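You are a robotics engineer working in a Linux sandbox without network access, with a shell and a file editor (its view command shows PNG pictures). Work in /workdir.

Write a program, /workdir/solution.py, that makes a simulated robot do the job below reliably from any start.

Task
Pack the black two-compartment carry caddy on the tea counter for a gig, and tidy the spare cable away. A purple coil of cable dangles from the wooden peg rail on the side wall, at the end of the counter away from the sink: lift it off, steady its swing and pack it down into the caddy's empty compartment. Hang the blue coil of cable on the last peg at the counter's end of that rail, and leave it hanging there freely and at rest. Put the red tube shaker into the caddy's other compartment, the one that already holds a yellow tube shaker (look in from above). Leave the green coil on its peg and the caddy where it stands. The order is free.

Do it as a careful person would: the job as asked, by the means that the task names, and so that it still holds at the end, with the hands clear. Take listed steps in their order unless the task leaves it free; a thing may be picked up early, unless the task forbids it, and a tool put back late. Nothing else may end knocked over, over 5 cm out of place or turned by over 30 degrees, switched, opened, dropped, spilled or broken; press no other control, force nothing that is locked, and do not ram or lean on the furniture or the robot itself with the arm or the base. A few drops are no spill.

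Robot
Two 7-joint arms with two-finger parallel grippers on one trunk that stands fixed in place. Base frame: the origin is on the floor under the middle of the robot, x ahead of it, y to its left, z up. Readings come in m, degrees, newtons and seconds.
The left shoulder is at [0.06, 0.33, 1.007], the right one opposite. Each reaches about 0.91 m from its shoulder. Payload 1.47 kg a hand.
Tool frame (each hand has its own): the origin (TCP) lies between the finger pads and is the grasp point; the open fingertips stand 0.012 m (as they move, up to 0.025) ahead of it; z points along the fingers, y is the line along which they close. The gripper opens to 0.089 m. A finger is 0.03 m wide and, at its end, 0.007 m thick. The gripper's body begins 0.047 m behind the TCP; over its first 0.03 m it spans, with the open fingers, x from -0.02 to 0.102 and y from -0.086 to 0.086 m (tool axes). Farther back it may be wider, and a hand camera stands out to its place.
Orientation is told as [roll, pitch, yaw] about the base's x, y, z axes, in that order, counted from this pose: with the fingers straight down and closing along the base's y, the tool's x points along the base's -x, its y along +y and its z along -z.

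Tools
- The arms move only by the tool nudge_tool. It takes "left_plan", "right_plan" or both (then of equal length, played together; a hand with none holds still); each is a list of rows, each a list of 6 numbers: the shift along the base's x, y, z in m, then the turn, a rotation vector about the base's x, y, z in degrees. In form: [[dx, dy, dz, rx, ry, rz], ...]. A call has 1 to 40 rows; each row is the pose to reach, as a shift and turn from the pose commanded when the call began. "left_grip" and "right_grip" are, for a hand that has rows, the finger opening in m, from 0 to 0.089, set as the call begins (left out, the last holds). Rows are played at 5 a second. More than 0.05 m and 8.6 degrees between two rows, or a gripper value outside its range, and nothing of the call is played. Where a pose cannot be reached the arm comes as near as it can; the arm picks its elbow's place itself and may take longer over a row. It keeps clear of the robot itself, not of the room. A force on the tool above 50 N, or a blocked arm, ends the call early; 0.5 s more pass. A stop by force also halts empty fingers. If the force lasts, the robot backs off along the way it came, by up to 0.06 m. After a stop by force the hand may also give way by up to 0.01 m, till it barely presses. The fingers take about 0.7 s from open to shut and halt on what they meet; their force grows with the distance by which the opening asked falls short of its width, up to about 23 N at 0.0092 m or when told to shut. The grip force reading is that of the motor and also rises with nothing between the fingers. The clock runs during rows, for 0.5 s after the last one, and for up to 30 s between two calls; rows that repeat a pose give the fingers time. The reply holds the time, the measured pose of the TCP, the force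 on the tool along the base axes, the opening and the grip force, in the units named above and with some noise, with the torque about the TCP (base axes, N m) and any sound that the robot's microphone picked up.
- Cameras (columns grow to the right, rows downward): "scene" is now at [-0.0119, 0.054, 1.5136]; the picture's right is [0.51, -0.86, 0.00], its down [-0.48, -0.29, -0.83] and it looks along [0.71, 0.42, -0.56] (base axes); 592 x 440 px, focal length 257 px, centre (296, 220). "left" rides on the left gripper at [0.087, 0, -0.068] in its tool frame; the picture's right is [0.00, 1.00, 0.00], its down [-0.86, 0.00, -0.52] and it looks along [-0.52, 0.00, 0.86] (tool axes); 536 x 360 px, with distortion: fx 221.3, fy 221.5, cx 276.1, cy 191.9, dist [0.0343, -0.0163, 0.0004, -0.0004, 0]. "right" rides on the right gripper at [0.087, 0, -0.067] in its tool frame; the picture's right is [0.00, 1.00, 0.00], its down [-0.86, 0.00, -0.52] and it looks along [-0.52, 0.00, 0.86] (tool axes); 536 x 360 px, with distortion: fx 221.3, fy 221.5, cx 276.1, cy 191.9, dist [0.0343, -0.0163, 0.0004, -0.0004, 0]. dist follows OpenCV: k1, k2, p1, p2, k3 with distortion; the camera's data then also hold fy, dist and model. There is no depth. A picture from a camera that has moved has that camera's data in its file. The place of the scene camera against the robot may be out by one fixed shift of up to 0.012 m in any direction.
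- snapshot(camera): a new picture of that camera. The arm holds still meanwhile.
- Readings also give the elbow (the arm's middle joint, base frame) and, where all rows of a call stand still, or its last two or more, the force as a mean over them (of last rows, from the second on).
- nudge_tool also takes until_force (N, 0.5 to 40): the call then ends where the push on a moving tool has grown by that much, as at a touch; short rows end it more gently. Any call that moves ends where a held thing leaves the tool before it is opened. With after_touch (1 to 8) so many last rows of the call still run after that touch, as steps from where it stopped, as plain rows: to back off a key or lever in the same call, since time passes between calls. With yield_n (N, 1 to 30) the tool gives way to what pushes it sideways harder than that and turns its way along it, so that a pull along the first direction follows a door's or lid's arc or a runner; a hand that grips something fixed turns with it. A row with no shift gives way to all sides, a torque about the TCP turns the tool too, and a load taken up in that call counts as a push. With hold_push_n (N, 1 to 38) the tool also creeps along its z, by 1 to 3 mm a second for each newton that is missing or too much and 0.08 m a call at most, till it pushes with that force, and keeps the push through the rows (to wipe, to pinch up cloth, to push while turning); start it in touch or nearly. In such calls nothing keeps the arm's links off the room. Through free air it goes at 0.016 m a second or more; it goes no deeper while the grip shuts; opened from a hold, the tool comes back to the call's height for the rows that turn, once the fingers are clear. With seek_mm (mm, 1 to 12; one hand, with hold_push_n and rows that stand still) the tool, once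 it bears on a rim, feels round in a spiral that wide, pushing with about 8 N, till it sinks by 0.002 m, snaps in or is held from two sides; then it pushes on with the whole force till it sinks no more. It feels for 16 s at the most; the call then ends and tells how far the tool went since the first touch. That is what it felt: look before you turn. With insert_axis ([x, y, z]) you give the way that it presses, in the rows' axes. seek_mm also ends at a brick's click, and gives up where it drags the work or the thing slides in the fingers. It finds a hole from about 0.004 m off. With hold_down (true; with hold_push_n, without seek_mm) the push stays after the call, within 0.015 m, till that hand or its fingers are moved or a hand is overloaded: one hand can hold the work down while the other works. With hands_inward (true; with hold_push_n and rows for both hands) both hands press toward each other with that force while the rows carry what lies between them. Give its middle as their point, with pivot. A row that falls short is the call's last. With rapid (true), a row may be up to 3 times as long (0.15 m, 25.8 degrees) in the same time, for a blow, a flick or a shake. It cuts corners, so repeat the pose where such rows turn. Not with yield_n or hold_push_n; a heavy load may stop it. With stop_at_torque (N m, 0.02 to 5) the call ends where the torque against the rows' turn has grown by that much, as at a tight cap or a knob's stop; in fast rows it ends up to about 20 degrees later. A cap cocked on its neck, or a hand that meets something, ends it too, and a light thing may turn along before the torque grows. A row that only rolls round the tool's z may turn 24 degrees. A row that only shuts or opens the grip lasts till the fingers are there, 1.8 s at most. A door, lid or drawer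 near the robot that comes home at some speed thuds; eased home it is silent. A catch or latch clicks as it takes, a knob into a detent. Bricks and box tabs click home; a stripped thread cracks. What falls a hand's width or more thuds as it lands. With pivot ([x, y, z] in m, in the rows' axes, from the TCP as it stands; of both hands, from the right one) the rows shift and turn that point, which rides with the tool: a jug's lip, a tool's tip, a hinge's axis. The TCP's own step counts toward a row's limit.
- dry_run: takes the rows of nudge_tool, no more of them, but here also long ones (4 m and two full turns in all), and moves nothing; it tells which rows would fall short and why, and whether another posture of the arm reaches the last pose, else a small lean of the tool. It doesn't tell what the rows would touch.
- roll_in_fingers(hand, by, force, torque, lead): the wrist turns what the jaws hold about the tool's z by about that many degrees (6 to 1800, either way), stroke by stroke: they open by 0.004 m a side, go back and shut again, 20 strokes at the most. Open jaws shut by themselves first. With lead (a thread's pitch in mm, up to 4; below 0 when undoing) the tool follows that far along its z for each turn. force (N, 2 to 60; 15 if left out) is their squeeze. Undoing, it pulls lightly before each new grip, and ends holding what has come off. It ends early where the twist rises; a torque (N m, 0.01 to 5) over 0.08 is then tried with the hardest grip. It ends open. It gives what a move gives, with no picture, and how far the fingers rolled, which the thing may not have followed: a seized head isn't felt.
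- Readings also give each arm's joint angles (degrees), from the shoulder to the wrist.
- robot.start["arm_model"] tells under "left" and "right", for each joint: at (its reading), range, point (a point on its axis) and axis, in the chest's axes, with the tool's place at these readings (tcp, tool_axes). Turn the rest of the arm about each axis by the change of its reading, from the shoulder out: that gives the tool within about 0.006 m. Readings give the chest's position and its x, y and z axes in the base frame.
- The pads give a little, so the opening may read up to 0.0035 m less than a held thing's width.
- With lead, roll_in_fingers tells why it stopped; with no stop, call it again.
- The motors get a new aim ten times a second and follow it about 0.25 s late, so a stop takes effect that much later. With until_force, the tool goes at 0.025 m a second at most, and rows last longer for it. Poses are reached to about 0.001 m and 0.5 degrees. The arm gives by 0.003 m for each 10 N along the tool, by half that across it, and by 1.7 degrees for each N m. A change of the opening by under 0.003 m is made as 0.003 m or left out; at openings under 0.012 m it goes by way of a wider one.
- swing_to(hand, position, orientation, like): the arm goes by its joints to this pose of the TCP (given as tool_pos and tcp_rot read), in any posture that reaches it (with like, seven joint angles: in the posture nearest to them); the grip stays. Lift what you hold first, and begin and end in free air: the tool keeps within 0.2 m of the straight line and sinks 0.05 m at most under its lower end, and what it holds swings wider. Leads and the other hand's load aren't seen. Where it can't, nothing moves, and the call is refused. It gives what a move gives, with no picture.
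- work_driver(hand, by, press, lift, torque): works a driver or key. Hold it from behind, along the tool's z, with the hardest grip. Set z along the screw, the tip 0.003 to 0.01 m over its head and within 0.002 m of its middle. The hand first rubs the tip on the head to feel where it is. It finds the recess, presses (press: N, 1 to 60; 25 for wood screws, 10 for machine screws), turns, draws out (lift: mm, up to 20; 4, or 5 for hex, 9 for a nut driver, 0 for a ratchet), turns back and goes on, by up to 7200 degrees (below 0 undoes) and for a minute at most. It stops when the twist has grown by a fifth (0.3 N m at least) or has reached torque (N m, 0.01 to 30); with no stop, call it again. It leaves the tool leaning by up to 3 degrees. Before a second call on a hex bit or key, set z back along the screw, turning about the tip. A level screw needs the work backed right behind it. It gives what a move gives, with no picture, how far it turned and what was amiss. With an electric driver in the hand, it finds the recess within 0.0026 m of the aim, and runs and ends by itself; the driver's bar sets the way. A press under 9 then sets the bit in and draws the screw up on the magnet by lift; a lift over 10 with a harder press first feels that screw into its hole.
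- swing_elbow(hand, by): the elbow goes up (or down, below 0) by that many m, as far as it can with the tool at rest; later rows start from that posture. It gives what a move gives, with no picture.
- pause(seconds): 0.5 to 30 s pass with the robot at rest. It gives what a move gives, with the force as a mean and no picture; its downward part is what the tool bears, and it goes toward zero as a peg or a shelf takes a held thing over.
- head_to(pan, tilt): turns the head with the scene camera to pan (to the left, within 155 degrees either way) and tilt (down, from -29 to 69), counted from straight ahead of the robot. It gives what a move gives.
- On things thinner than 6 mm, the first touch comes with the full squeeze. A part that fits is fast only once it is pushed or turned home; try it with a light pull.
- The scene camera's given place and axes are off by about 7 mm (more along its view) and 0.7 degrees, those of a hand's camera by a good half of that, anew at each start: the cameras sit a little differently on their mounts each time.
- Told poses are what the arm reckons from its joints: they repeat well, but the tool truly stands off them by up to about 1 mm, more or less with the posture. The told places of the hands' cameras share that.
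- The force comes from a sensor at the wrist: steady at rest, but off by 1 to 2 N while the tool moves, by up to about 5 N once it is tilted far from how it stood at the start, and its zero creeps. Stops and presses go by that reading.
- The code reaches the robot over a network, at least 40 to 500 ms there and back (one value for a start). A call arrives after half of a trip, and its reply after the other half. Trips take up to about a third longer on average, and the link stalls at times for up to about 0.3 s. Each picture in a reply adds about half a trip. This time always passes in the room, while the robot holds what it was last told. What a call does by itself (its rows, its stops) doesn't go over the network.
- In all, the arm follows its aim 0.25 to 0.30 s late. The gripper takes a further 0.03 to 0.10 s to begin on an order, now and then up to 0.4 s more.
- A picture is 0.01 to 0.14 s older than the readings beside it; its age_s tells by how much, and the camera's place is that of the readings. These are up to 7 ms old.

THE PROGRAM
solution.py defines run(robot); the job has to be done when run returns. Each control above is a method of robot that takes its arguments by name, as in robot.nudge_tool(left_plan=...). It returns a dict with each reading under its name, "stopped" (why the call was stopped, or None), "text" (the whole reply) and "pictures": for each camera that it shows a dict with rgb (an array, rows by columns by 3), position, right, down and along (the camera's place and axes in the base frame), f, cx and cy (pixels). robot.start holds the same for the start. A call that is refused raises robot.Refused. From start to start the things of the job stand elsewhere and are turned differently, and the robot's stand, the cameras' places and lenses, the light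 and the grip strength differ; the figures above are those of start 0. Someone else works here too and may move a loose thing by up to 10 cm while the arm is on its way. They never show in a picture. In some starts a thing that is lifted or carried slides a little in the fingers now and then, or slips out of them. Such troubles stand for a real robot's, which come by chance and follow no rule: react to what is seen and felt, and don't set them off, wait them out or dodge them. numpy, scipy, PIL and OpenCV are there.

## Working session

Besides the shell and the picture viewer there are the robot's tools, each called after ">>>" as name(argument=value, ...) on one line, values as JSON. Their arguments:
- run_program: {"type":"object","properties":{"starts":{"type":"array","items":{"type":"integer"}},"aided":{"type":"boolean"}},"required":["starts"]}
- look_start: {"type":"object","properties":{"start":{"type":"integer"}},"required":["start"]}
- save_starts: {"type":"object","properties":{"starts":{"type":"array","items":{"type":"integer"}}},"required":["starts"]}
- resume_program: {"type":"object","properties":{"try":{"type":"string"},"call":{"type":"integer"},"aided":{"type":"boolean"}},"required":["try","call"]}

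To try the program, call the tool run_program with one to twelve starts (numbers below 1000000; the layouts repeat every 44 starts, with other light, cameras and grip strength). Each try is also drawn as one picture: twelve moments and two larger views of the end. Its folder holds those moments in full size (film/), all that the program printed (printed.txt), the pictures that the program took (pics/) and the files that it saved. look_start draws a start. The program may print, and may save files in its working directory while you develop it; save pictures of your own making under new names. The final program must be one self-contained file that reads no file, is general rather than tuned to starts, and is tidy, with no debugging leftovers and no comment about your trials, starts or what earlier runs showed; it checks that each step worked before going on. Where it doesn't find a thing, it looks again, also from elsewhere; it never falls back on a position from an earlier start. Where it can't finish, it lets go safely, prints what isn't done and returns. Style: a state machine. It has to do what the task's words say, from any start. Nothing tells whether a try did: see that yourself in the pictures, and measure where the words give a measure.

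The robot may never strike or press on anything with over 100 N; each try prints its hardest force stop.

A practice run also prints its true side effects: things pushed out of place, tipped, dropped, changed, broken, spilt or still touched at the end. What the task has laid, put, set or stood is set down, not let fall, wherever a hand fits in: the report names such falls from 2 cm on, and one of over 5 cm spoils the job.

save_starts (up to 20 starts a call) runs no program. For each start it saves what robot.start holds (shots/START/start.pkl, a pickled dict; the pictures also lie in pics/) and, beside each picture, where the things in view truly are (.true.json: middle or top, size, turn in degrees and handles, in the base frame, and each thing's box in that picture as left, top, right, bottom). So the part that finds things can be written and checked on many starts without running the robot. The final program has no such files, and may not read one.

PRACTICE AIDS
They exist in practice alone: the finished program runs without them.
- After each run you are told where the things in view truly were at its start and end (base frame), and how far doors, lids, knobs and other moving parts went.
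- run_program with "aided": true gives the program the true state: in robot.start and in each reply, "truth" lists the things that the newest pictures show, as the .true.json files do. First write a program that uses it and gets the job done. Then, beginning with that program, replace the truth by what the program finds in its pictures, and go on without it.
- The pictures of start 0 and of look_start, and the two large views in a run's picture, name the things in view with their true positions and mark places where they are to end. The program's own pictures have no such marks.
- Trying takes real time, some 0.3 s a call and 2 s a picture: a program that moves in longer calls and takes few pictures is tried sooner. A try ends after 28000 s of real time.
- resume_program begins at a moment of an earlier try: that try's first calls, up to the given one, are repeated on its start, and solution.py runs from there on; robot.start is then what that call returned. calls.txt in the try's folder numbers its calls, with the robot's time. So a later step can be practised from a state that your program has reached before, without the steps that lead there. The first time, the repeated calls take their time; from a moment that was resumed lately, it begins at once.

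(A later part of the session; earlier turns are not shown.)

```bash
cd /workdir && cat dev/p7_job.py
```

```text
# ------------------------------------------------------- the state machine

GOALS = {"purple": "the purple coil isn't packed in the caddy's empty compartment",
         "blue": "the blue coil doesn't hang on the last peg",
         "red": "the red shaker isn't in the yellow shaker's compartment"}
WIDTHS = {"purple": (0.012, 0.042), "blue": (0.012, 0.042), "red": (0.036, 0.056)}
MOST_TRIES, MOST_TROUBLES = 16, 30
LEEWAYS = (0, 0, 0.003, 0.006)      # by how much the margins are cut as the search for a way grows more thorough

# Outlooks in the room's frame: the point to look at, the direction to look from, and the distance.
OVER_THE_END = ([0.32, -0.14, 0.95], [-0.45, -0.1, 1], 0.4)
BEFORE_THE_RAIL = ([0, 0.04, HUNG_HEIGHT], [-0.1, -1, 0.2], 0.33)
FURTHER_OUTLOOKS = [([0.35, -0.6, 0.95], [-0.4, -0.4, 1], 0.42), ([0.35, -0.2, 0.95], [-0.8, 0.3, 1], 0.36)]


class Job:
    """Each state is a method that does one step, checks it, and gives the next state."""

    def __init__(self, robot):
        self.body = Body(robot)
        self.scene = None
        self.views = [self.body.view(camera, picture) for camera, picture in robot.start["pictures"].items()]
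        self.hand = None            # the hand at work
        self.name = None            # the thing at work
        self.grasp = None           # the tool's pose in that thing's frame
        self.sequel = ()            # postures in which the arm can bring the thing to its place
        self.spurned = []           # where the fingers had a poor hold on it
        self.looks = None           # its pose in the tool's frame as the hand's camera, with its own error, sees it
        self.effort = 0             # how hard ways are searched for
        self.holding = False
        self.aside = None           # the hand for which the thing is set down within easy reach; None: it goes to its goal
        self.way_in = self.way_out = None
        self.tries = dict.fromkeys(GOALS, 0)
        self.setbacks = 0           # troubles since the thing at work was taken
        self.troubles = 0
        self.inspected = False

    def run(self):
        state = self.orient
        while state:
            try:
                state = state()
            except Stuck as trouble:
                print(f"{state.__name__} ({self.name}): {trouble}")
                self.troubles += 1
                state = self.recover if self.troubles < MOST_TROUBLES else self.give_up

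    # ---- helpers

    def work_zone(self):
        return Obstacles([box(self.scene.room, [-0.15, -0.7, 0.85], [0.55, SIDE_WALL, 1.55])])

    def in_the_way(self, hand):
        balls = self.body.balls(hand, 0, 0)
        return self.work_zone().gap(balls[None, :, :3], balls[:, 3])[0] < 0

    def obstacles(self, hand, without=None, counter=True, parked=False):
        """What this hand has to keep clear of; with parked, as it will be once the other arm is out of the way."""
        other = HANDS[hand == "left"]
        balls = () if parked and self.in_the_way(other) else self.body.balls(other, 0.02, 0.02)
        return self.scene.obstacles(Obstacles(trunk(self.body.chest), balls, LEEWAYS[self.effort]), without, counter)

    def planner(self, hand, without=None, counter=True):
        return Planner(self.body.arms[hand], self.obstacles(hand, without, counter, True), hand_balls(COIL_OPENING), self.effort > 0)

    def go(self, job, without=None, load=()):
        """Takes the hand at work to the start of one of the job's ways, with no more effort than that needs."""
        try:
            for self.effort in range(len(LEEWAYS)):
                choices = job(self.hand, self.grasp)
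                if self.planner(self.hand, without).price(choices, 500) < 3 + 3 * self.effort:
                    break
            self.way_in, self.way_out = self.body.travel(self.hand, choices, self.obstacles(self.hand, without), load)
        finally:
            self.effort = 0

    def employ(self, hand):
        """Makes this hand the one at work, and parks the other if it is in the way."""
        other, self.hand = HANDS[hand == "left"], hand
        if self.in_the_way(other):
            obstacles = self.obstacles(other)
            try:
                self.body.travel(other, parkings(Planner(self.body.arms[other], obstacles, ()), self.work_zone()), obstacles)
            except Stuck as trouble:
                print(f"parking the {other} arm: {trouble}")

    def look_from(self, target, towards, distance):
        """Views of a place in the room from a hand's camera, if one can get there, and from the head."""
        room, offers = self.scene.room, []
        across = np.cross(towards, X if abs(towards[2]) > 0.7 else Z)
        for hand in HANDS:
            planner = self.planner(hand)
            choices = vantages(planner, self.body.cameras[hand], apply(room, target), room[:3, :3] @ towards,
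                               room[:3, :3] @ across, distance)
            offers.append((planner.price(choices) + np.linalg.norm(planner.arm.shoulder - apply(room, [0.2, -0.2, 1.1]))
                           + 0.5 * (self.hand not in (None, hand)), hand, choices))
        price, hand, choices = min(offers, key=lambda offer: offer[0])
        views = []
        if np.isfinite(price):
            self.employ(hand)
            self.body.travel(hand, choices, self.obstacles(hand))
            if self.body.opening(hand) < MAX_OPENING - 0.01:
                self.body.grip(hand, MAX_OPENING)
            views.append(self.body.view(hand))
        self.body.face(apply(room, [0.2, -0.25, 1.1]))
        return views + [self.body.view("scene")]

    def over_the_caddy(self):
        middle = [0.25, -0.45, 0.97]
        if self.scene.caddy is not None:
            middle = apply(np.linalg.inv(self.scene.room) @ self.scene.caddy, 0.06 * Z)
        return middle, [-0.15, 0, 1], 0.42

    def grasps(self, final):
        """The grasps that may be tried on the thing at work, the better ones first, and what each costs.

        A shaker fits into the caddy only in a steep grasp at its top; the others serve to bring it nearer.
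        """
        if self.name in COILS:
            lead = 0.0105 if abs(self.scene.things[self.name][2, 2]) > 0.9 else 0.02
            grasps = [(coil_grasp(tilt, flip, lead), 0.003 * abs(tilt)) for tilt in range(-45, 46, 15) for flip in (1, -1)]
            edge_on = [ramp(-(grasp @ self.body.cameras["left"])[2, 3], 0.06, 0.01) for grasp, _ in grasps]
            grasps = [(grasp, cost + 0.5 * share) for (grasp, cost), share in zip(grasps, edge_on)]
        else:
            tilts, holds = (0, 10, 20, 30, 45), [(0.018, 0, 0), (0.005, 0, 0.4)]
            if not final:
                tilts += (55, 65, 75, 88)
                holds += [(0.035, 0, 0.1), (0.06, 0, 0.3), (0.02, 0.01, 0.5), (0.008, 0.01, 0.7)]
            grasps = [(shaker_grasp(tilt, flip, depth, short), 0.004 * tilt + cost)
                      for tilt in tilts for flip in (1, -1)[:1 + bool(tilt)] for depth, short, cost in holds
                      if depth * np.cos(np.radians(tilt)) + SHAKER_RADIUS * np.sin(np.radians(tilt)) - short < 0.04]
        return sorted(grasps, key=lambda offer: offer[1])

    def takings(self, hand, grasp):
        thing = self.scene.things[self.name]
        if self.scene.hangs(self.name):
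            choices = unhooking(self.planner(hand, self.name), self.scene.room, thing, grasp)
        else:
            choices = lifting(self.planner(hand, self.name, False), self.name, thing, grasp)
        for spot in self.spurned:
            choices.costs += 2 * (np.linalg.norm(choices.ways[:, choices.work, :3, 3] - spot, axis=1) < 0.017)
        choices.sequel = self.sequel
        return choices

    def landings(self, hand, grasp, aside):
        scene, planner = self.scene, self.planner(hand, self.name, not aside)
        if aside:
            origin = (self.body.tool(hand) if self.holding else scene.things[self.name])[:3, 3]
            places, costs = scene.free_places(self.name, planner.obstacles, origin, self.body.arms[aside].shoulder)
            options = [setting(planner, self.name, places, costs, grasp)]
            if self.holding and self.name in COILS and not any(scene.hangs(name) for name in COILS):
                options.append(hanging(planner, scene.room, grasp))
            return Choices([(choices.ways, choices.costs) for choices in options], 2)
        if self.name == "blue":
            return hanging(planner, scene.room, grasp)
        if self.name == "purple":
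            return packing(planner, scene.caddy, grasp)
        return stowing(planner, *scene.shaker_places(), grasp)

    def best_offer(self, *jobs, final=True):
        """The cost, the hand and the grasp with which all the jobs (hand and grasp to choices) are best done."""
        best = np.inf, None, None
        for hand in sorted(HANDS, key=lambda hand: hand != self.hand):
            planner = self.planner(hand, self.name)
            for grasp, cost in self.grasps(final):
                cost += 0.5 * (hand != self.hand)
                for job in jobs:
                    cost += planner.price(job(hand, grasp)) if cost + 0.15 < best[0] else np.inf
                if cost < best[0]:
                    best = cost, hand, grasp
        return best

    def best_course(self):
        """A hand and a grasp; and, if the thing had better be brought nearer first, the hand that is to take it from there."""
        to_goal = partial(self.landings, aside=None)
        cost, hand, grasp = self.best_offer(self.takings, to_goal)
        print("   plan", self.name, hand, round(cost, 2), self.effort)
        if cost > 2:
            least, placer, _ = self.best_offer(to_goal)
            if least + 1 < cost:
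                detour, *first = self.best_offer(self.takings, partial(self.landings, aside=placer), final=False)
                print("   detour", round(least, 2), round(detour, 2), first[0], placer)
                if least + min(detour, 1 + 0.3 * detour) + 0.3 * self.tries[self.name] + 0.7 < cost:
                    return *first, placer
        return hand, grasp, None

    def has_hold(self):
        return within(self.body.opening(self.hand), WIDTHS[self.name])

    def move(self, target, step=0.02, force=8):
        """A short move near things that must not meet any."""
        stopped = self.body.move(self.hand, target, step, until_force=force)
        if stopped:
            raise Stuck(stopped)

    def back_out(self):
        """Opens the fingers and leaves the thing by the way they came."""
        self.body.grip(self.hand, COIL_OPENING if self.name in COILS else SHAKER_OPENING)
        for target in self.way_in[-2::-1]:
            self.body.move(self.hand, target, 0.015)

    def look_in_hand(self, expected):
        """The pose in the tool's frame, near the expected one, in which the hand's camera sees the held thing; or None."""
        view, tool = self.scene.prepare([self.body.view(self.hand)])[0], self.body.tool(self.hand)
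        found = trace_coil(view, self.name, tool @ expected) if self.name in COILS else trace_shaker(view, tool @ expected, tool)
        return None if found is None else np.linalg.inv(tool) @ found

    def has_slid(self):
        """Looks whether the thing has moved in the fingers, and corrects the grasp if so."""
        before = np.linalg.inv(self.grasp) if self.looks is None else self.looks
        after = self.look_in_hand(before)
        if after is None:
            print("   in hand: not seen")
            return False
        shift, spin = difference(before, after)
        print("   in hand", np.round(1000 * shift), np.round(spin))
        if np.linalg.norm(shift) < (0.014 if self.name in COILS else 0.009) and np.linalg.norm(spin) < 9:
            return False
        self.grasp, self.looks = self.grasp @ before @ np.linalg.inv(after), after
        return True

    # ---- states

    def orient(self):
        """Finds the room from where the robot stands, turning the head if the first pictures don't do."""
        room, share = find_room(self.views)
        for pan in (0, 45, -45, 90, -90):
            if share > 0.5:
                break
            self.body.call("head_to", pan=pan, tilt=30)
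            self.views.append(self.body.view("scene"))
            room, share = find_room(self.views)
        if share < 0.4:
            print("the counter and the peg rail weren't found")
            return self.finish
        self.scene = Scene(room)
        return self.survey

    def survey(self):
        """Looks over the counter and into the caddy from above, and from further places while something is missing."""
        scene = self.scene
        views = self.look_from(*OVER_THE_END)
        scene.room = find_room(self.views + views, scene.room)[0]
        scene.find_caddy(scene.prepare(self.views + views))
        outlook = self.over_the_caddy()
        scene.caddy = scene.yellow = None
        views += self.look_from(*outlook)
        for towards in ([-0.3, 0.6, 1], [-0.3, -0.6, 1], [-0.7, 0, 1], None):
            scene.room = find_room(self.views + views, scene.room)[0]
            scene.find_fixtures(views)
            if scene.yellow is not None or towards is None:
                break
            views += self.look_from(self.over_the_caddy()[0], towards, 0.4)
        scene.update(views, GOALS)
        for view in views:
            if view.camera == "scene":
                scene.follow_caddy(view)
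        self.views += views
        return self.choose

    def search(self):
        """Looks for the thing at work from several places."""
        outlooks = [OVER_THE_END, self.over_the_caddy(), *FURTHER_OUTLOOKS]
        if self.name in COILS:
            outlooks.insert(0 if self.name == "purple" else 2, BEFORE_THE_RAIL)
        views = []
        self.tries[self.name] += 1
        for outlook in outlooks:
            views += self.look_from(*outlook)
            self.scene.update(views, [self.name])
            if self.scene.things[self.name] is not None:
                return self.choose
        print(f"the {self.name} thing wasn't found")
        self.tries[self.name] = MOST_TRIES
        return self.choose

    def choose(self):
        """Takes up the next part of the job that is open and can be done."""
        scene = self.scene
        for name in GOALS:
            blocked = scene.hangs("purple") if name == "blue" else scene.yellow is None
            if not scene.is_done(name) and not blocked and self.tries[name] < MOST_TRIES:
                self.name, self.inspected = name, False
                return self.search if scene.things[name] is None else self.plan
        self.name = None
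        return self.finish if self.inspected else self.inspect

    def plan(self):
        """Chooses a hand and a grasp, searching harder while there is none."""
        self.tries[self.name] += 1
        self.sequel, self.spurned = (), []
        for self.effort in range(3):
            hand, grasp, self.aside = self.best_course()
            if hand:
                postures, _, costs = self.planner(hand, self.name).entries(self.landings(hand, grasp, self.aside), 200)
                self.grasp, self.sequel, self.effort = grasp, postures[costs < costs.min(initial=99) + 0.6], 0
                self.employ(hand)
                return self.approach
        print(f"no arm reaches the {self.name} thing with a grasp that is of use")
        self.effort = 0
        self.tries[self.name] += MOST_TRIES // 3
        if self.tries[self.name] < MOST_TRIES:
            self.scene.things[self.name] = None
        return self.choose

    def approach(self):
        """Goes in front of the thing and looks again, until it is seen where the way leads."""
        body, hand, scene = self.body, self.hand, self.scene
        body.grip(hand, COIL_OPENING if self.name in COILS else SHAKER_OPENING)
        for _ in range(4):
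            before = scene.things[self.name]
            self.go(self.takings)
            scene.update([body.view(hand)], GOALS, self.name)
            after = scene.things[self.name]
            if after is None or not alike(before, after):
                print("   approach: moved", after is not None and np.round(1000 * (after - before)[:3, 3]))
                return self.choose
            shift = after[:3, 3] - before[:3, 3]
            print("   approach", np.round(1000 * shift))
            if np.linalg.norm(shift) < 0.004:
                self.way_in, self.way_out = moved(self.way_in, shift), moved(self.way_out, shift)
                return self.take
        raise Stuck("the thing isn't seen twice in the same place")

    def take(self):
        """Brings the fingers round the thing, shuts them and lifts it clear; a poor pinch is tried anew further along."""
        body, hand, thing = self.body, self.hand, self.scene.things[self.name]
        try:
            for target in self.way_in[1:]:
                self.move(target, 0.012, 4)
            there = Sighting(self.scene.prepare([body.view(hand)]), self.scene.shapes[self.name], thing)
            print("   there", round(there.fit, 2), round(there.shown, 2))
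            if there.fit < -0.3:
                raise Stuck("the thing isn't seen between the fingers")
            body.grip(hand, 0)
            print("   width", body.opening(hand))
            if not self.has_hold():
                raise Stuck(f"the fingers shut to {body.opening(hand):.3f} m")
        except Stuck:
            self.back_out()
            raise
        if self.name in COILS and not self.scene.hangs(self.name) and len(self.spurned) < 3 and body.opening(hand) > COIL_SEATED:
            self.spurned.append(self.way_in[-1, :3, 3])
            self.back_out()
            return self.approach
        if self.name == "red":
            meant = self.way_in[-1] @ np.linalg.inv(self.grasp)
            axes = frame(thing[:3, 2] * np.sign(thing[:3, 2] @ meant[:3, 2]), meant[:3, 0])
            self.grasp = np.linalg.inv(pose(thing[:3, 3], axes)) @ self.way_in[-1]
            self.grasp[:3, 3] -= self.grasp[:3, 1] * (self.grasp[:3, 1] @ self.grasp[:3, 3])
        self.looks = self.look_in_hand(np.linalg.inv(self.grasp))
        self.holding, self.setbacks, self.scene.things[self.name] = True, 0, None
        for target in self.way_out:
            self.move(target, 0.012, 15)
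        return self.steady

    def steady(self):
        """Holds still until the load is quiet, and checks that it is in the fingers."""
        for _ in range(5):
            before = self.body.force(self.hand)
            self.body.call("pause", seconds=1.0)
            if np.linalg.norm(self.body.force(self.hand) - before) < 0.6:
                break
        if not self.has_hold():
            raise Stuck("the fingers are empty after the lift")
        self.has_slid()
        if self.name != "blue":
            self.scene.follow_caddy(self.body.view("scene"))
        return self.carry

    def carry(self):
        """Takes the thing above its place, and looks again how it lies in the fingers."""
        for _ in range(4):
            self.go(partial(self.landings, aside=self.aside), self.name, thing_balls(self.name, np.linalg.inv(self.grasp)))
            if not self.has_hold():
                raise Stuck("the fingers are empty after the carry")
            if not self.has_slid():
                break
        return self.lower

    def lower(self):
        """Brings the thing down until its place bears it, or as far as the hand fits in."""
        body, hand, seat = self.body, self.hand, self.way_in[-1]
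        short = 0
        if self.name != "blue" and not self.aside:
            short = underside(self.name, seat @ np.linalg.inv(self.grasp)) - COUNTER_TOP - CADDY_FLOOR
        lowest, passed = seat[2, 3] - (0.025 if short < 0.007 else 0), [self.way_in[0]]
        try:
            for target in self.way_in[1:-1]:
                stopped = body.move(hand, target, 0.015, until_force=4)
                if np.linalg.norm(difference(body.tool(hand), target)[0]) > 0.012:
                    raise Stuck(stopped or "the arm falls short of the place")
                passed.append(target)
            last = np.inf
            for _ in range(3):
                here = body.tool(hand)
                touched = body.move(hand, shifted(here, (lowest - here[2, 3]) * Z), 0.005, until_force=3)
                above = body.tool(hand)[2, 3] - seat[2, 3]
                print("   lower", bool(touched), round(above, 4), round(short, 3), body.force(hand))
                if not self.has_hold():
                    raise Stuck("the fingers are empty on the way down")
                if not touched and short < 0.007:
                    raise Stuck("nothing bears the thing where its place was seen")
                if above < 0.008 or (above < 0.03 and above + short < 0.045 and last - above < 0.003):
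                    return self.release
                last = above
            raise Stuck(f"the thing is stopped {above:.3f} m above its place")
        except Stuck:
            for target in passed[::-1]:
                body.move(hand, target, 0.015)
            raise

    def release(self):
        """Lets go, draws back, and looks where the thing has come to rest."""
        body, hand, scene = self.body, self.hand, self.scene
        place = scene.things[self.name] = body.tool(hand) @ np.linalg.inv(self.grasp)
        if self.name != "blue" and not self.aside:
            scene.things[self.name] = shifted(place, (COUNTER_TOP + CADDY_FLOOR - underside(self.name, place)) * Z)
        offset = body.tool(hand)[:3, 3] - self.way_in[-1, :3, 3]
        body.grip(hand, max(COIL_RELEASE, body.opening(hand) + 0.016) if self.name in COILS else SHAKER_RELEASE)
        self.holding = False
        for target in self.way_out:
            self.move(shifted(target, offset), 0.012)
            offset = 0.5 * offset
        for _ in range(5):
            before = scene.things[self.name]
            body.call("pause", seconds=1.3)
            scene.update([body.view(hand)], [self.name], self.name)
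            after = scene.things[self.name]
            print("   rest", after is not None and np.round(1000 * (after - before)[:3, 3]), scene.is_done(self.name))
            if after is None or np.linalg.norm((after - before)[:3, 3]) < 0.003:
                break
        return self.choose

    def recover(self):
        """After trouble: goes on with what is still held, else looks afresh where things are."""
        if self.scene is None or self.hand is None:
            return self.orient if self.scene is None else self.survey
        if self.holding and self.has_hold():
            self.tries[self.name] += 1
            self.setbacks += 1
            if self.setbacks % 2 == 0:
                self.aside = None if self.aside else self.hand
            return self.steady if self.setbacks < 8 else self.give_up
        self.holding = False
        if self.scene.caddy is None:
            return self.survey
        self.body.call("pause", seconds=2.0)
        self.scene.update([self.body.view(self.hand), self.body.view("scene")], GOALS, self.name)
        return self.choose

    def inspect(self):
        """Looks at the result from above the caddy, which also takes the hand clear of everything."""
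        self.inspected = True
        views = self.look_from(*self.over_the_caddy())
        self.scene.follow_caddy(views[-1])
        self.scene.update(views, GOALS)
        return self.choose

    def give_up(self):
        """Sets a held thing straight down where something bears it, lets go, and lifts the hand away."""
        body, hand = self.body, self.hand
        try:
            if self.holding and self.has_hold():
                here = body.tool(hand)
                if not body.move(hand, shifted(here, (COUNTER_TOP - here[2, 3]) * Z), 0.01, until_force=4):
                    raise Stuck("nothing bears the thing, so it stays in the hand")
                body.grip(hand, min(body.opening(hand) + 0.02, MAX_OPENING))
            if hand:
                body.move(hand, moved(body.tool(hand)[None], 0.02 * Z, back=0.08)[0], until_force=10)
        except Stuck as trouble:
            print(f"letting go: {trouble}")
        return self.finish

    def finish(self):
        """Tells what isn't done."""
        missing = [text for name, text in GOALS.items() if self.scene is None or not self.scene.is_done(name)]
        print("not done: " + "; ".join(missing) if missing else "done")


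def run(robot):
    Job(robot).run()
```

```bash
cd /workdir && cat dev/p6_scene.py; cat runs/017_start14/calls.txt | cut -c1-200 | tail -12; tail -20 runs/017_start14/trace.txt | cut -c1-250
```

```text
# ---------------------------------------------------- what is known of the room

LEVEL = (0.012, 0.012, 0, 0, 0, 0)


def alike(a, b):
    """Whether two poses of a round thing are nearly the same."""
    return np.linalg.norm(a[:3, 3] - b[:3, 3]) < 0.03 and abs(a[:3, 2] @ b[:3, 2]) > 0.95


class Scene:
    """Where the room and the things in it were last seen; None stands for not found."""

    def __init__(self, room):
        self.room = room
        self.caddy = self.machine = self.kettle = self.yellow = None
        self.caddy_by_head = None   # where the head's camera, with its own error, sees the caddy
        self.things = {"purple": None, "blue": None, "red": None}
        self.shapes = {name: coil_shape(name) for name in COILS}
        self.shapes.update(red=shaker_shape("red", True), yellow=shaker_shape("yellow", False), machine=machine_shape(),
                           kettle=kettle_shape(), caddy=caddy_shape(0.012), rough_caddy=caddy_shape(0.03))

    def prepare(self, views):
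        machine = [] if self.machine is None else [box(self.machine, *corners) for corners in MACHINE_BLOCKS]
        caddy = [] if self.caddy is None else caddy_boxes(self.caddy) + [box(self.caddy, [*-CADDY_FOOT, -0.001], [*CADDY_FOOT, 0])]
        for view in views:
            view.set_scene(self.room, machine, caddy)
        return views

    def on_counter(self, step, x=(0.13, 0.66), y=(-0.8, 0.05), turns=(0,), own=np.eye(4)):
        """Poses all over a part of the counter's top."""
        return np.array([self.room @ pose([*spot, COUNTER_TOP], turn(Z, degrees)) @ own
                         for spot in grid((*x, step), (*y, step)) for degrees in turns])

    def find_fixtures(self, views):
        """Finds the coffee machine, the kettle, the caddy and the yellow shaker in it."""
        self.prepare(views)
        for name in ("machine", "kettle"):
            found = search(views, self.shapes[name], self.on_counter(0.025, x=(0.4, 0.66)), LEVEL)
            if found.fit > 0.1 and found.shown > 0.2:
                setattr(self, name, found.pose)
        self.find_caddy(views)

    def find_caddy(self, views):
        guesses = self.on_counter(0.04, x=(0.16, 0.6), y=(-0.85, -0.05), turns=range(0, 180, 15))
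        found = search(views, self.shapes["rough_caddy"], guesses, (0.02, 0.02, 0, 0, 0, 6), 3)
        for spread in ((0.008, 0.008, 0, 0, 0, 4), (0.005, 0.005, 0, 0, 0, 1.5)):
            found = refine(views, self.shapes["caddy"], found.pose, spread)
        self.caddy = self.yellow = self.caddy_by_head = None
        if found.fit < 0.4 or found.shown < 0.5:
            return
        self.caddy = found.pose
        self.prepare(views)
        guesses = np.array([self.caddy @ pose([x, y, CADDY_FLOOR + SHAKER_HALF])
                            for x, y in grid((-0.09, 0.091, 0.015), (-0.135, 0.136, 0.015)) if abs(x) > 0.025])
        found = search(views, self.shapes["yellow"], guesses, (0.008, 0.008, 0, 0, 0, 0))
        across = apply(np.linalg.inv(self.caddy), found.pose[:3, 3])[0]
        if found.fit > 0.1 and 0.02 < abs(across) < CADDY_RIM[0]:
            self.yellow = found.pose
            self.caddy = self.caddy @ pose(rotation=turn(Z, 0 if across > 0 else 180))

    def follow_caddy(self, view):
        """Moves the caddy along if the head's view shows it elsewhere than the last one did."""
        before = self.caddy_by_head
        if self.yellow is None:
            return
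        found = refine(self.prepare([view]), self.shapes["rough_caddy"], self.caddy if before is None else before, (0.05, 0.05, 0, 0, 0, 8))
        if found.fit < 0.45 or found.shown < 0.7:
            return
        if before is not None:
            shift, spin = difference(before, found.pose)
            print("   caddy", np.round(1000 * shift), np.round(spin[2]), round(found.fit, 2), round(found.shown, 2))
            if np.linalg.norm(shift) < 0.02 and np.linalg.norm(spin) < 6:
                return
            self.caddy, self.yellow = (found.pose @ np.linalg.inv(before) @ place for place in (self.caddy, self.yellow))
        self.caddy_by_head = found.pose

    def rests(self, name):
        """The ways in which a thing can rest: for each, guesses at its pose and how far they may be off."""
        if name == "red":
            lying = pose(SHAKER_RADIUS * Z, frame(X, Z))
            return [(self.on_counter(0.02, own=pose(SHAKER_HALF * Z)), LEVEL),
                    (self.on_counter(0.03, turns=range(0, 360, 30), own=lying), (0, 0.015, 0.015, 12, 0, 0))]
        hung = np.array([self.room @ pose([0, y, HUNG_HEIGHT], frame(Y, Z)) for y in (0.04, 0.015, -0.01, -0.035)])
        rests = [(self.on_counter(0.02, own=pose(COIL_HALF_THICK * Z, frame(-Z, X))), LEVEL), (hung, (0.005, 0.008, 0.01, 1, 1, 0))]
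        if self.caddy is not None:
            packed = [self.caddy @ pose(rotation=turn(Z, degrees)) @ leaning(foot, top, along) for degrees in (0, 180)
                      for foot, top in ((0.085, 0.02), (0.06, 0.02), (0.025, 0.15)) for along in (-0.06, -0.03, 0, 0.03, 0.06)]
            rests.append((np.array(packed), (0.004, 0.012, 0.012, 4, 4, 0)))
        return rests

    def locate(self, name, views):
        """The best sighting of a loose thing, or None."""
        shape = self.shapes[name]
        found = [search(views, shape, guesses, spread) for guesses, spread in self.rests(name)]
        best = max(found, key=lambda sighting: sighting.score * (1 if sighting is found[0] else 0.8))
        balls, walls = thing_balls(name, best.pose), Obstacles([] if self.caddy is None else caddy_boxes(self.caddy))
        return best if best.fit > 0.1 and best.shown > 0.25 and walls.gap(balls[None, :, :3], balls[:, 3])[0] > -0.018 else None

    def update(self, views, names, focus=None):
        """Takes over where the views show these things; forgets those that are plainly gone from their place.

        A small difference counts only for the thing that the views are aimed at.
        """
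        self.prepare(views)
        for name in names:
            found, old = self.locate(name, views), self.things[name]
            was = None if old is None else Sighting(views, self.shapes[name], old)
            if found and (was is None or (was.shown > 0.25 and was.fit < -0.15)
                          or (found.shown > 0.5 and (name == focus if alike(old, found.pose) else was.fit < 0.5 * found.fit))):
                self.things[name] = found.pose
            elif was and was.shown > 0.5 and was.fit < -0.15:
                self.things[name] = None

    def hangs(self, name):
        """Whether a coil hangs on the last peg."""
        if name not in COILS or self.things[name] is None:
            return False
        place = np.linalg.inv(self.room) @ self.things[name]
        x, y, z = place[:3, 3]
        return abs(x) < 0.045 and PEG_TIP[1] < y < SIDE_WALL and abs(z - HUNG_HEIGHT) < 0.035 and abs(place[2, 2]) < 0.3

    def is_done(self, name):
        if name == "blue":
            return self.hangs(name)
        if self.things[name] is None or self.yellow is None:
            return False
        x, y, z = (np.linalg.inv(self.caddy) @ self.things[name])[:3, 3]
        across = x if name == "red" else -x
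        return 0.01 < across < CADDY_RIM[0] and abs(y) < CADDY_RIM[1] and z < (0.085 if name == "red" else 0.115)

    def obstacles(self, others, without=None, counter=True):
        """All that is to be kept clear of; where something hasn't been found, all of its part of the counter."""
        boxes, balls = furniture(self.room, counter) + others.boxes, [others.balls]
        if self.caddy is None:
            boxes.append(box(self.room, [0.06, -0.85, 0.9], [BACK_WALL, SIDE_WALL, 1.15]))
        else:
            boxes += caddy_boxes(self.caddy)
        if self.machine is None or self.kettle is None:
            boxes.append(box(self.room, [0.44, -0.85, 0.9], [BACK_WALL, SIDE_WALL, 1.16]))
        for place, make in ((self.machine, machine_boxes), (self.kettle, kettle_boxes), (self.yellow, shaker_boxes)):
            boxes += [] if place is None else make(place)
        for name, place in self.things.items():
            if name != without and place is not None:
                if name in COILS:
                    balls.append(thing_balls(name, place))
                else:
                    boxes += shaker_boxes(place)
        if without != "purple" and self.things["purple"] is None:
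            boxes.append(box(self.room, [-0.105, 0.02, 1.19], [0.105, SIDE_WALL, 1.41]))
        return Obstacles(boxes, np.concatenate(balls), others.leeway)

    def free_places(self, name, obstacles, origin, shoulder):
        """Where on the bare counter a thing from origin can be set down in easy reach, and what each place costs."""
        own = pose(COIL_HALF_THICK * Z, frame(-Z, X)) if name in COILS else pose(SHAKER_HALF * Z)
        edge = COIL_RADIUS + 0.005 if name in COILS else 0.07
        places = self.on_counter(0.025, x=(COUNTER_FRONT + edge, 0.45), y=(SINK_Y[1] + edge, COUNTER_Y[1] - edge), own=own)
        balls, middles = thing_balls(name, np.eye(4)), places[:, :3, 3]
        costs = (tightness(obstacles.gap(carried(places, balls), balls[:, 3]), 0.008, 0.08) + 2 * np.linalg.norm(middles - origin, axis=1)
                 + 12 * np.maximum(np.abs(np.linalg.norm(middles - shoulder, axis=1) - 0.48) - 0.12, 0))
        best = [i for i in peaks(middles, -costs, 8, 0.04) if np.isfinite(costs[i])]
        return places[best], costs[best] - costs.min(where=np.isfinite(costs), initial=9)

    def shaker_places(self):
        """Where the red shaker can stand in the yellow one's compartment, and what each place costs.

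        The places a little above the floor are for where the hand doesn't fit in any deeper.
        """
        spots = np.array([[x, y, z] for x in (0.055, 0.065, 0.073, 0.08) for y in np.linspace(-0.126, 0.126, 13) for z in (0, 0.014, 0.028, 0.04)])
        places = np.array([self.caddy @ pose(spot + (CADDY_FLOOR + SHAKER_HALF) * Z) for spot in spots])
        apart = np.linalg.norm(places[:, :2, 3] - self.yellow[:2, 3], axis=1)
        costs = (15 * np.abs(spots[:, 0] - 0.062) + 0.15 * (np.abs(spots[:, 1]) > 0.11) + 90 * spots[:, 2]
                 + tightness(apart - 0.05, 0.02, 0.1))
        return places[np.isfinite(costs)], costs[np.isfinite(costs)]
20 96.5 s nudge_tool
21 98.3 s swing_elbow
22 98.8 s snapshot
23 106.3 s nudge_tool
24 106.6 s snapshot
25 109.1 s nudge_tool
26 109.5 s snapshot
27 112.1 s nudge_tool
28 118.2 s nudge_tool
29 120.0 s pause
30 120.4 s snapshot
31 121.3 s snapshot
[orient t=0 call 0]
[survey t=0 call 0]
   caddy [ 0. -1.  0.] -0.0 0.87 1.0
[choose t=38 call 12]
[search t=38 call 12]
[choose t=68 call 17]
[plan t=68 call 17]
   plan purple left 0.24 0
[approach t=68 call 17]
   approach [0. 1. 1.]
[take t=98 call 22]
   there 0.51 0.54
   width 0.03
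[steady t=118 call 28]
   in hand [ 1. -1.  4.] [0. 3. 0.]
[carry t=120 call 31]
```

```bash
cd /workdir && cat dev/build.sh dev/logw.py dev/dbg.py dev/dl.py dev/tr.py; ls -la runs/017_start14 runs/017_start14/pics | head -40; dmesg 2>/dev/null | tail -5; cat /sys/fs/cgroup/memory.events /sys/fs/cgroup/memory.max /sys/fs/cgroup/memory.peak 2>/dev/null
```

```text
cd /workdir/dev; cat p1_kin.py p2_plan.py p3_world.py p4_see.py p5_body.py p6_scene.py p7_job.py > lib.py
if [ "$1" = final ]; then cp lib.py ../solution.py; else cat lib.py logw.py dbg.py > ../solution.py; fi


class Logger:
    def __init__(s, robot):
        s.r = robot; s.start = robot.start; s.Refused = robot.Refused; s.log = []
    def __getattr__(s, n):
        def f(**k):
            r = getattr(s.r, n)(**k); s.log.append((n, k, r)); return r
        return f
    def save(s):
        import pickle; pickle.dump((s.start, s.log), open('log.pkl', 'wb'))


_run = run
def run(robot):
    import time, traceback, builtins, copy, pickle
    global print
    trace = open('trace.txt', 'w')
    def print(*a):
        s = ' '.join(str(x) for x in a); trace.write(s + '\n'); trace.flush()
        if not s.startswith((' ', '[')): shown.append(s[:110])
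    shown = []
    robot = Logger(robot); job = Job(robot); states = []
    def wrap_state(n):
        f = getattr(job, n)
        def g():
            states.append((n, len(robot.log), job.name, job.hand, job.grasp, job.scene and {k: copy.copy(getattr(job.scene, k)) for k in ('room','caddy','machine','kettle','yellow','things')}, (job.way_in, job.way_out), job.aside))
            print('[%s t=%.0f call %d]' % (n, job.body.readings['t'], len(robot.log))); return f()
        g.__name__ = n; setattr(job, n, g)
    for n in STATES: wrap_state(n)
    try: job.run()
    except Exception: print('  ' + traceback.format_exc()); print('CRASH')
    builtins.print(' | '.join(shown[:3] + ['..%d..' % len(shown)] * (len(shown) > 4) + shown[3:][-1:]))
    pickle.dump((robot.start, robot.log, states), open('log.pkl', 'wb'))
STATES = [n for n in ('orient','survey','search','choose','plan','approach','take','steady','carry','lower','release','recover','inspect','give_up','finish','drag') if hasattr(Job, n)]
from lib import *
import lib,pickle,json,sys,time
from viz import room as true_room_
from mont import montage
ALL=[x for x in range(44) if x!=41]
def true_room(s):
    R,o=true_room_(s); return pose(o,R)
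def robot_balls(st,r):
    chest=pose(st['chest position'],np.array(st['chest axes']).T); B=[]
    for h in('left','right'):
        a=Arm(h,st['arm_model'][h],chest); L=a.links(r[h+'_joint angles']); hb=hand_balls(r[h+'_opening'])
        T=pose(r[h+'_tool_pos'],Rotation.from_euler('xyz',r[h+'_tcp_rot'],degrees=True).as_matrix()@TOOL_DOWN)
        B+=[np.c_[arm_centres(a,L)[0],ARM_BALLS[:,4]+0.012],np.c_[carried(T[None],hb)[0],hb[:,3]+0.004]]
    return np.concatenate(B)
def start_views(s,cams=('scene','left','right')):
    st=pickle.load(open(f'/workdir/shots/{s}/start.pkl','rb')); B=robot_balls(st,st)
    V=[View(c,st['pictures'][c],white_balance(st['pictures'][c]['rgb']),B) for c in cams]
    for v,c in zip(V,cams): v.rgb=st['pictures'][c]['rgb']
    return V
def err(T,E):
    d=np.linalg.inv(T)@E; return np.r_[d[:3,3]*1000,np.degrees(np.arctan2(d[1,0],d[0,0]))]
def mismatch(v,room):
    W,H=v.size; u,w=np.meshgrid(np.arange(W,dtype=float),np.arange(H,dtype=float)); rays=v.rays(u,w).reshape(-1,3)
    a,b=room_surfaces(v.position,rays.T,stand_in(room)[None]); lab=(a+2*b).reshape(H,W)
    im=cv2.undistort(v.rgb,v.lens,np.array([0.0343,-0.0163,0,0,0])*(v.trust==1))[...,::-1].copy(); im=(255*(im/255)**0.7).astype(np.uint8)
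    wood,teal=v.maps['wood']*v.free,v.maps['teal']*v.free
    im[((lab==1)&(wood<-0.3))|((lab==2)&(teal<-0.3))]=(255,0,255); im[((lab!=1)&(wood>0.3))|((lab!=2)&(teal>0.3))]=(0,255,0)
    im[v.free<0.5]//=3
    return im
def run_views(folder):
    st,log=pickle.load(open(folder+'/log.pkl','rb'))[:2]; last=st; out=[]
    for n,k,r in log:
        if 'left_tool_pos' in r: last=r
        if n=='snapshot':
            c=k['camera']; v=View(c,r['pictures'][c],white_balance(st['pictures'][c]['rgb']),robot_balls(st,last)); v.rgb=r['pictures'][c]['rgb']; v.truth=r.get('truth'); v.cam=c; v.read=last; out.append(v)
    return out
def truths(folder,s):
    st,log=pickle.load(open(folder+'/log.pkl','rb'))[:2]; R=true_room(s); D={}
    L=list(st.get('truth',[]))
    for n,k,r in log: L+=r.get('truth',[])
    return truth_poses(L,R)
def truth_poses(L,R):
    D={}
    for t in L:
        c=t.get('centre'); n=t['name']
        if n=='carry caddy': D.setdefault('caddy',pose(np.array(c)*[1,1,0]+0.91*Z,turn(Z,t['yaw']-90)))
        if n=='coffee machine pod lever': D.setdefault('machine',pose(np.array(c)*[1,1,0]+0.91*Z+0.093*R[:3,0],R[:3,:3]))
        if n=='kettle base': D['kettle']=pose(np.array(c)*[1,1,0]+0.91*Z,R[:3,:3])
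        if n=='kettle lid': D.setdefault('kettle',pose(np.array(c)*[1,1,0]+0.91*Z,R[:3,:3]))
        if n=='kettle switch_': D.setdefault('kettle',pose(np.array(c)*[1,1,0]+0.91*Z+R[:3,:3]@[0.098,0.052,0],R[:3,:3]))
        if n=='tube shaker': D.setdefault('red' if c[2]==0.97 else 'yellow',pose(c))
        if n=='coiled cable' and t['tilt']<10: D.setdefault('blue',pose(c))
    D['purple']=R@pose([0,0.041,1.297],frame(Y,Z))
    return D
class Replay:
    class Refused(Exception): pass
def job_at(folder,call,state=None):
    """A Job as it stood at the last state entry with that call number."""
    st,log,states=pickle.load(open(folder+'/log.pkl','rb'))
    s=[s for s in states if s[1]==call and state in (None,s[0])][-1]
    r=Replay(); r.start=st; J=Job(r)
    for n,k,rep in log[:call]:
        if 'left_tool_pos' in rep: J.body.readings=rep
    J.scene=Scene(s[5]['room']); J.scene.__dict__.update(s[5]); J.name,J.hand,J.grasp=s[2:5]
    if len(s)>7: (J.way_in,J.way_out),J.aside=s[6:8]
    return J,log
def view_at(folder,call):
    st,log=pickle.load(open(folder+'/log.pkl','rb'))[:2]; last=st
    for n,k,r in log[:call]:
        if 'left_tool_pos' in r: last=r
    c=k['camera']; v=View(c,r['pictures'][c],white_balance(st['pictures'][c]['rgb']),robot_balls(st,last)); v.rgb=r['pictures'][c]['rgb']; v.truth=r.get('truth'); v.cam=c; v.read=last
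    return v
def sheet(folder,calls,out='/tmp/m.png',cols=3,scale=0.75):
    st,log=pickle.load(open(folder+'/log.pkl','rb'))[:2]; ims=[]
    for c in calls:
        n,k,r=log[c-1]; im=cv2.resize(np.ascontiguousarray(r['pictures'][k['camera']]['rgb'][...,::-1]),(int(536*scale),int(360*scale)),interpolation=cv2.INTER_AREA)
        cv2.putText(im,str(c),(4,14),0,0.5,(0,255,255)); ims.append(im)
    ims+=[0*ims[0]]*(-len(ims)%cols); cv2.imwrite(out,np.vstack([np.hstack(ims[i:i+cols]) for i in range(0,len(ims),cols)]))
np.set_printoptions(precision=3,suppress=True,linewidth=170)
def true_job(s,folder=None,caddy=None):
    """A Job on layout s with the true scene (from a run's truth if there is one)."""
    import glob
    fs=[folder] if folder else [f for f in sorted(glob.glob('../runs/0[1-9]*')) if int(f.split('start')[1])%44==s and glob.glob(f+'/log.pkl')]
    st=pickle.load(open(f'/workdir/shots/{s}/start.pkl','rb')); r=Replay(); r.start=st; J=Job(r); R=true_room(s); D={}
    for f in fs:
        for k,v in truths(f,s).items(): D.setdefault(k,v)
    if not D:
        L=[t for p in glob.glob(f'/workdir/shots/{s}/pics/*.true.json') for t in (lambda x:x if isinstance(x,list) else x['things'])(json.load(open(p)))]
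        D=truth_poses(L,R)
    if 'caddy' not in D: return None
    if 'yellow' not in D: D['yellow']=D['caddy']@pose([0,0,0]); D['yellow'][:3,3]+=R[:3,:3]@[0.084,-0.134,0.064]
    if apply(np.linalg.inv(D['caddy']),D['yellow'][:3,3])[0]<0: D['caddy']=D['caddy']@pose(rotation=turn(Z,180))
    D.setdefault('machine',pose(D['caddy'][:3,3]+R[:3,:3]@[0.296,0.12,0],R[:3,:3])); D.setdefault('kettle',pose(D['machine'][:3,3]+R[:3,:3]@[0.02,0.258,0],R[:3,:3]))
    sc=J.scene=Scene(R); sc.caddy,sc.machine,sc.kettle,sc.yellow=(D[k] for k in('caddy','machine','kettle','yellow')); sc.things={k:D[k] for k in GOALS}
    sc.things['blue']=sc.things['blue']@pose(rotation=turn(X,180)); J.hand=None
    return J
import sys,re
f,start,n=sys.argv[1],sys.argv[2],int(sys.argv[3])
L=[l.strip()[:110] for l in open('/workdir/runs/'+f+'/trace.txt') if not l.startswith('[choose')]
i=next((k for k,l in enumerate(L) if start in l),0)
print(f,'; '.join(re.sub(r'\s+',' ',re.sub(r' t=\d+ call','',l)) for l in L[i:i+n]))
runs/017_start14:
total 1520
drwxr-xr-x  4 agent agent    4096 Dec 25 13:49 .
drwxr-xr-x 66 agent agent    4096 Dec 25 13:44 ..
-rw-r--r--  1 agent agent     614 Jan  1  1970 calls.txt
drwxr-xr-x  2 agent agent    4096 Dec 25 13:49 film
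-rw-r--r--  1 agent agent 1421036 Jan  1  1970 film.png
drwxr-xr-x  2 agent agent    4096 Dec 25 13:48 pics
-rw-r--r--  1 agent agent       0 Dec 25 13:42 printed.txt
-rw-r--r--  1 agent agent  108196 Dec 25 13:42 solution.py
-rw-r--r--  1 agent agent     371 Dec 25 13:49 trace.txt

runs/017_start14/pics:
total 4156
drwxr-xr-x 2 agent agent   4096 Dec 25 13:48 .
drwxr-xr-x 4 agent agent   4096 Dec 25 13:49 ..
-rw-r--r-- 1 agent agent    276 Jan  1  1970 000_left.json
-rw-r--r-- 1 agent agent 264918 Jan  1  1970 000_left.png
-rw-r--r-- 1 agent agent    276 Jan  1  1970 000_right.json
-rw-r--r-- 1 agent agent 225288 Jan  1  1970 000_right.png
-rw-r--r-- 1 agent agent    197 Jan  1  1970 000_scene.json
-rw-r--r-- 1 agent agent 352797 Jan  1  1970 000_scene.png
-rw-r--r-- 1 agent agent    281 Jan  1  1970 007_left.json
-rw-r--r-- 1 agent agent 279241 Jan  1  1970 007_left.png
-rw-r--r-- 1 agent agent    198 Jan  1  1970 010_scene.json
-rw-r--r-- 1 agent agent 358208 Jan  1  1970 010_scene.png
-rw-r--r-- 1 agent agent    279 Jan  1  1970 014_left.json
-rw-r--r-- 1 agent agent 271243 Jan  1  1970 014_left.png
-rw-r--r-- 1 agent agent    198 Jan  1  1970 016_scene.json
-rw-r--r-- 1 agent agent 356977 Jan  1  1970 016_scene.png
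-rw-r--r-- 1 agent agent    280 Jan  1  1970 020_left.json
-rw-r--r-- 1 agent agent 268175 Jan  1  1970 020_left.png
-rw-r--r-- 1 agent agent    198 Jan  1  1970 023_scene.json
-rw-r--r-- 1 agent agent 352344 Jan  1  1970 023_scene.png
-rw-r--r-- 1 agent agent    279 Jan  1  1970 031_left.json
-rw-r--r-- 1 agent agent 273053 Jan  1  1970 031_left.png
-rw-r--r-- 1 agent agent    276 Jan  1  1970 034_left.json
-rw-r--r-- 1 agent agent 261290 Jan  1  1970 034_left.png
-rw-r--r-- 1 agent agent    278 Jan  1  1970 036_left.json
-rw-r--r-- 1 agent agent 263556 Jan  1  1970 036_left.png
```

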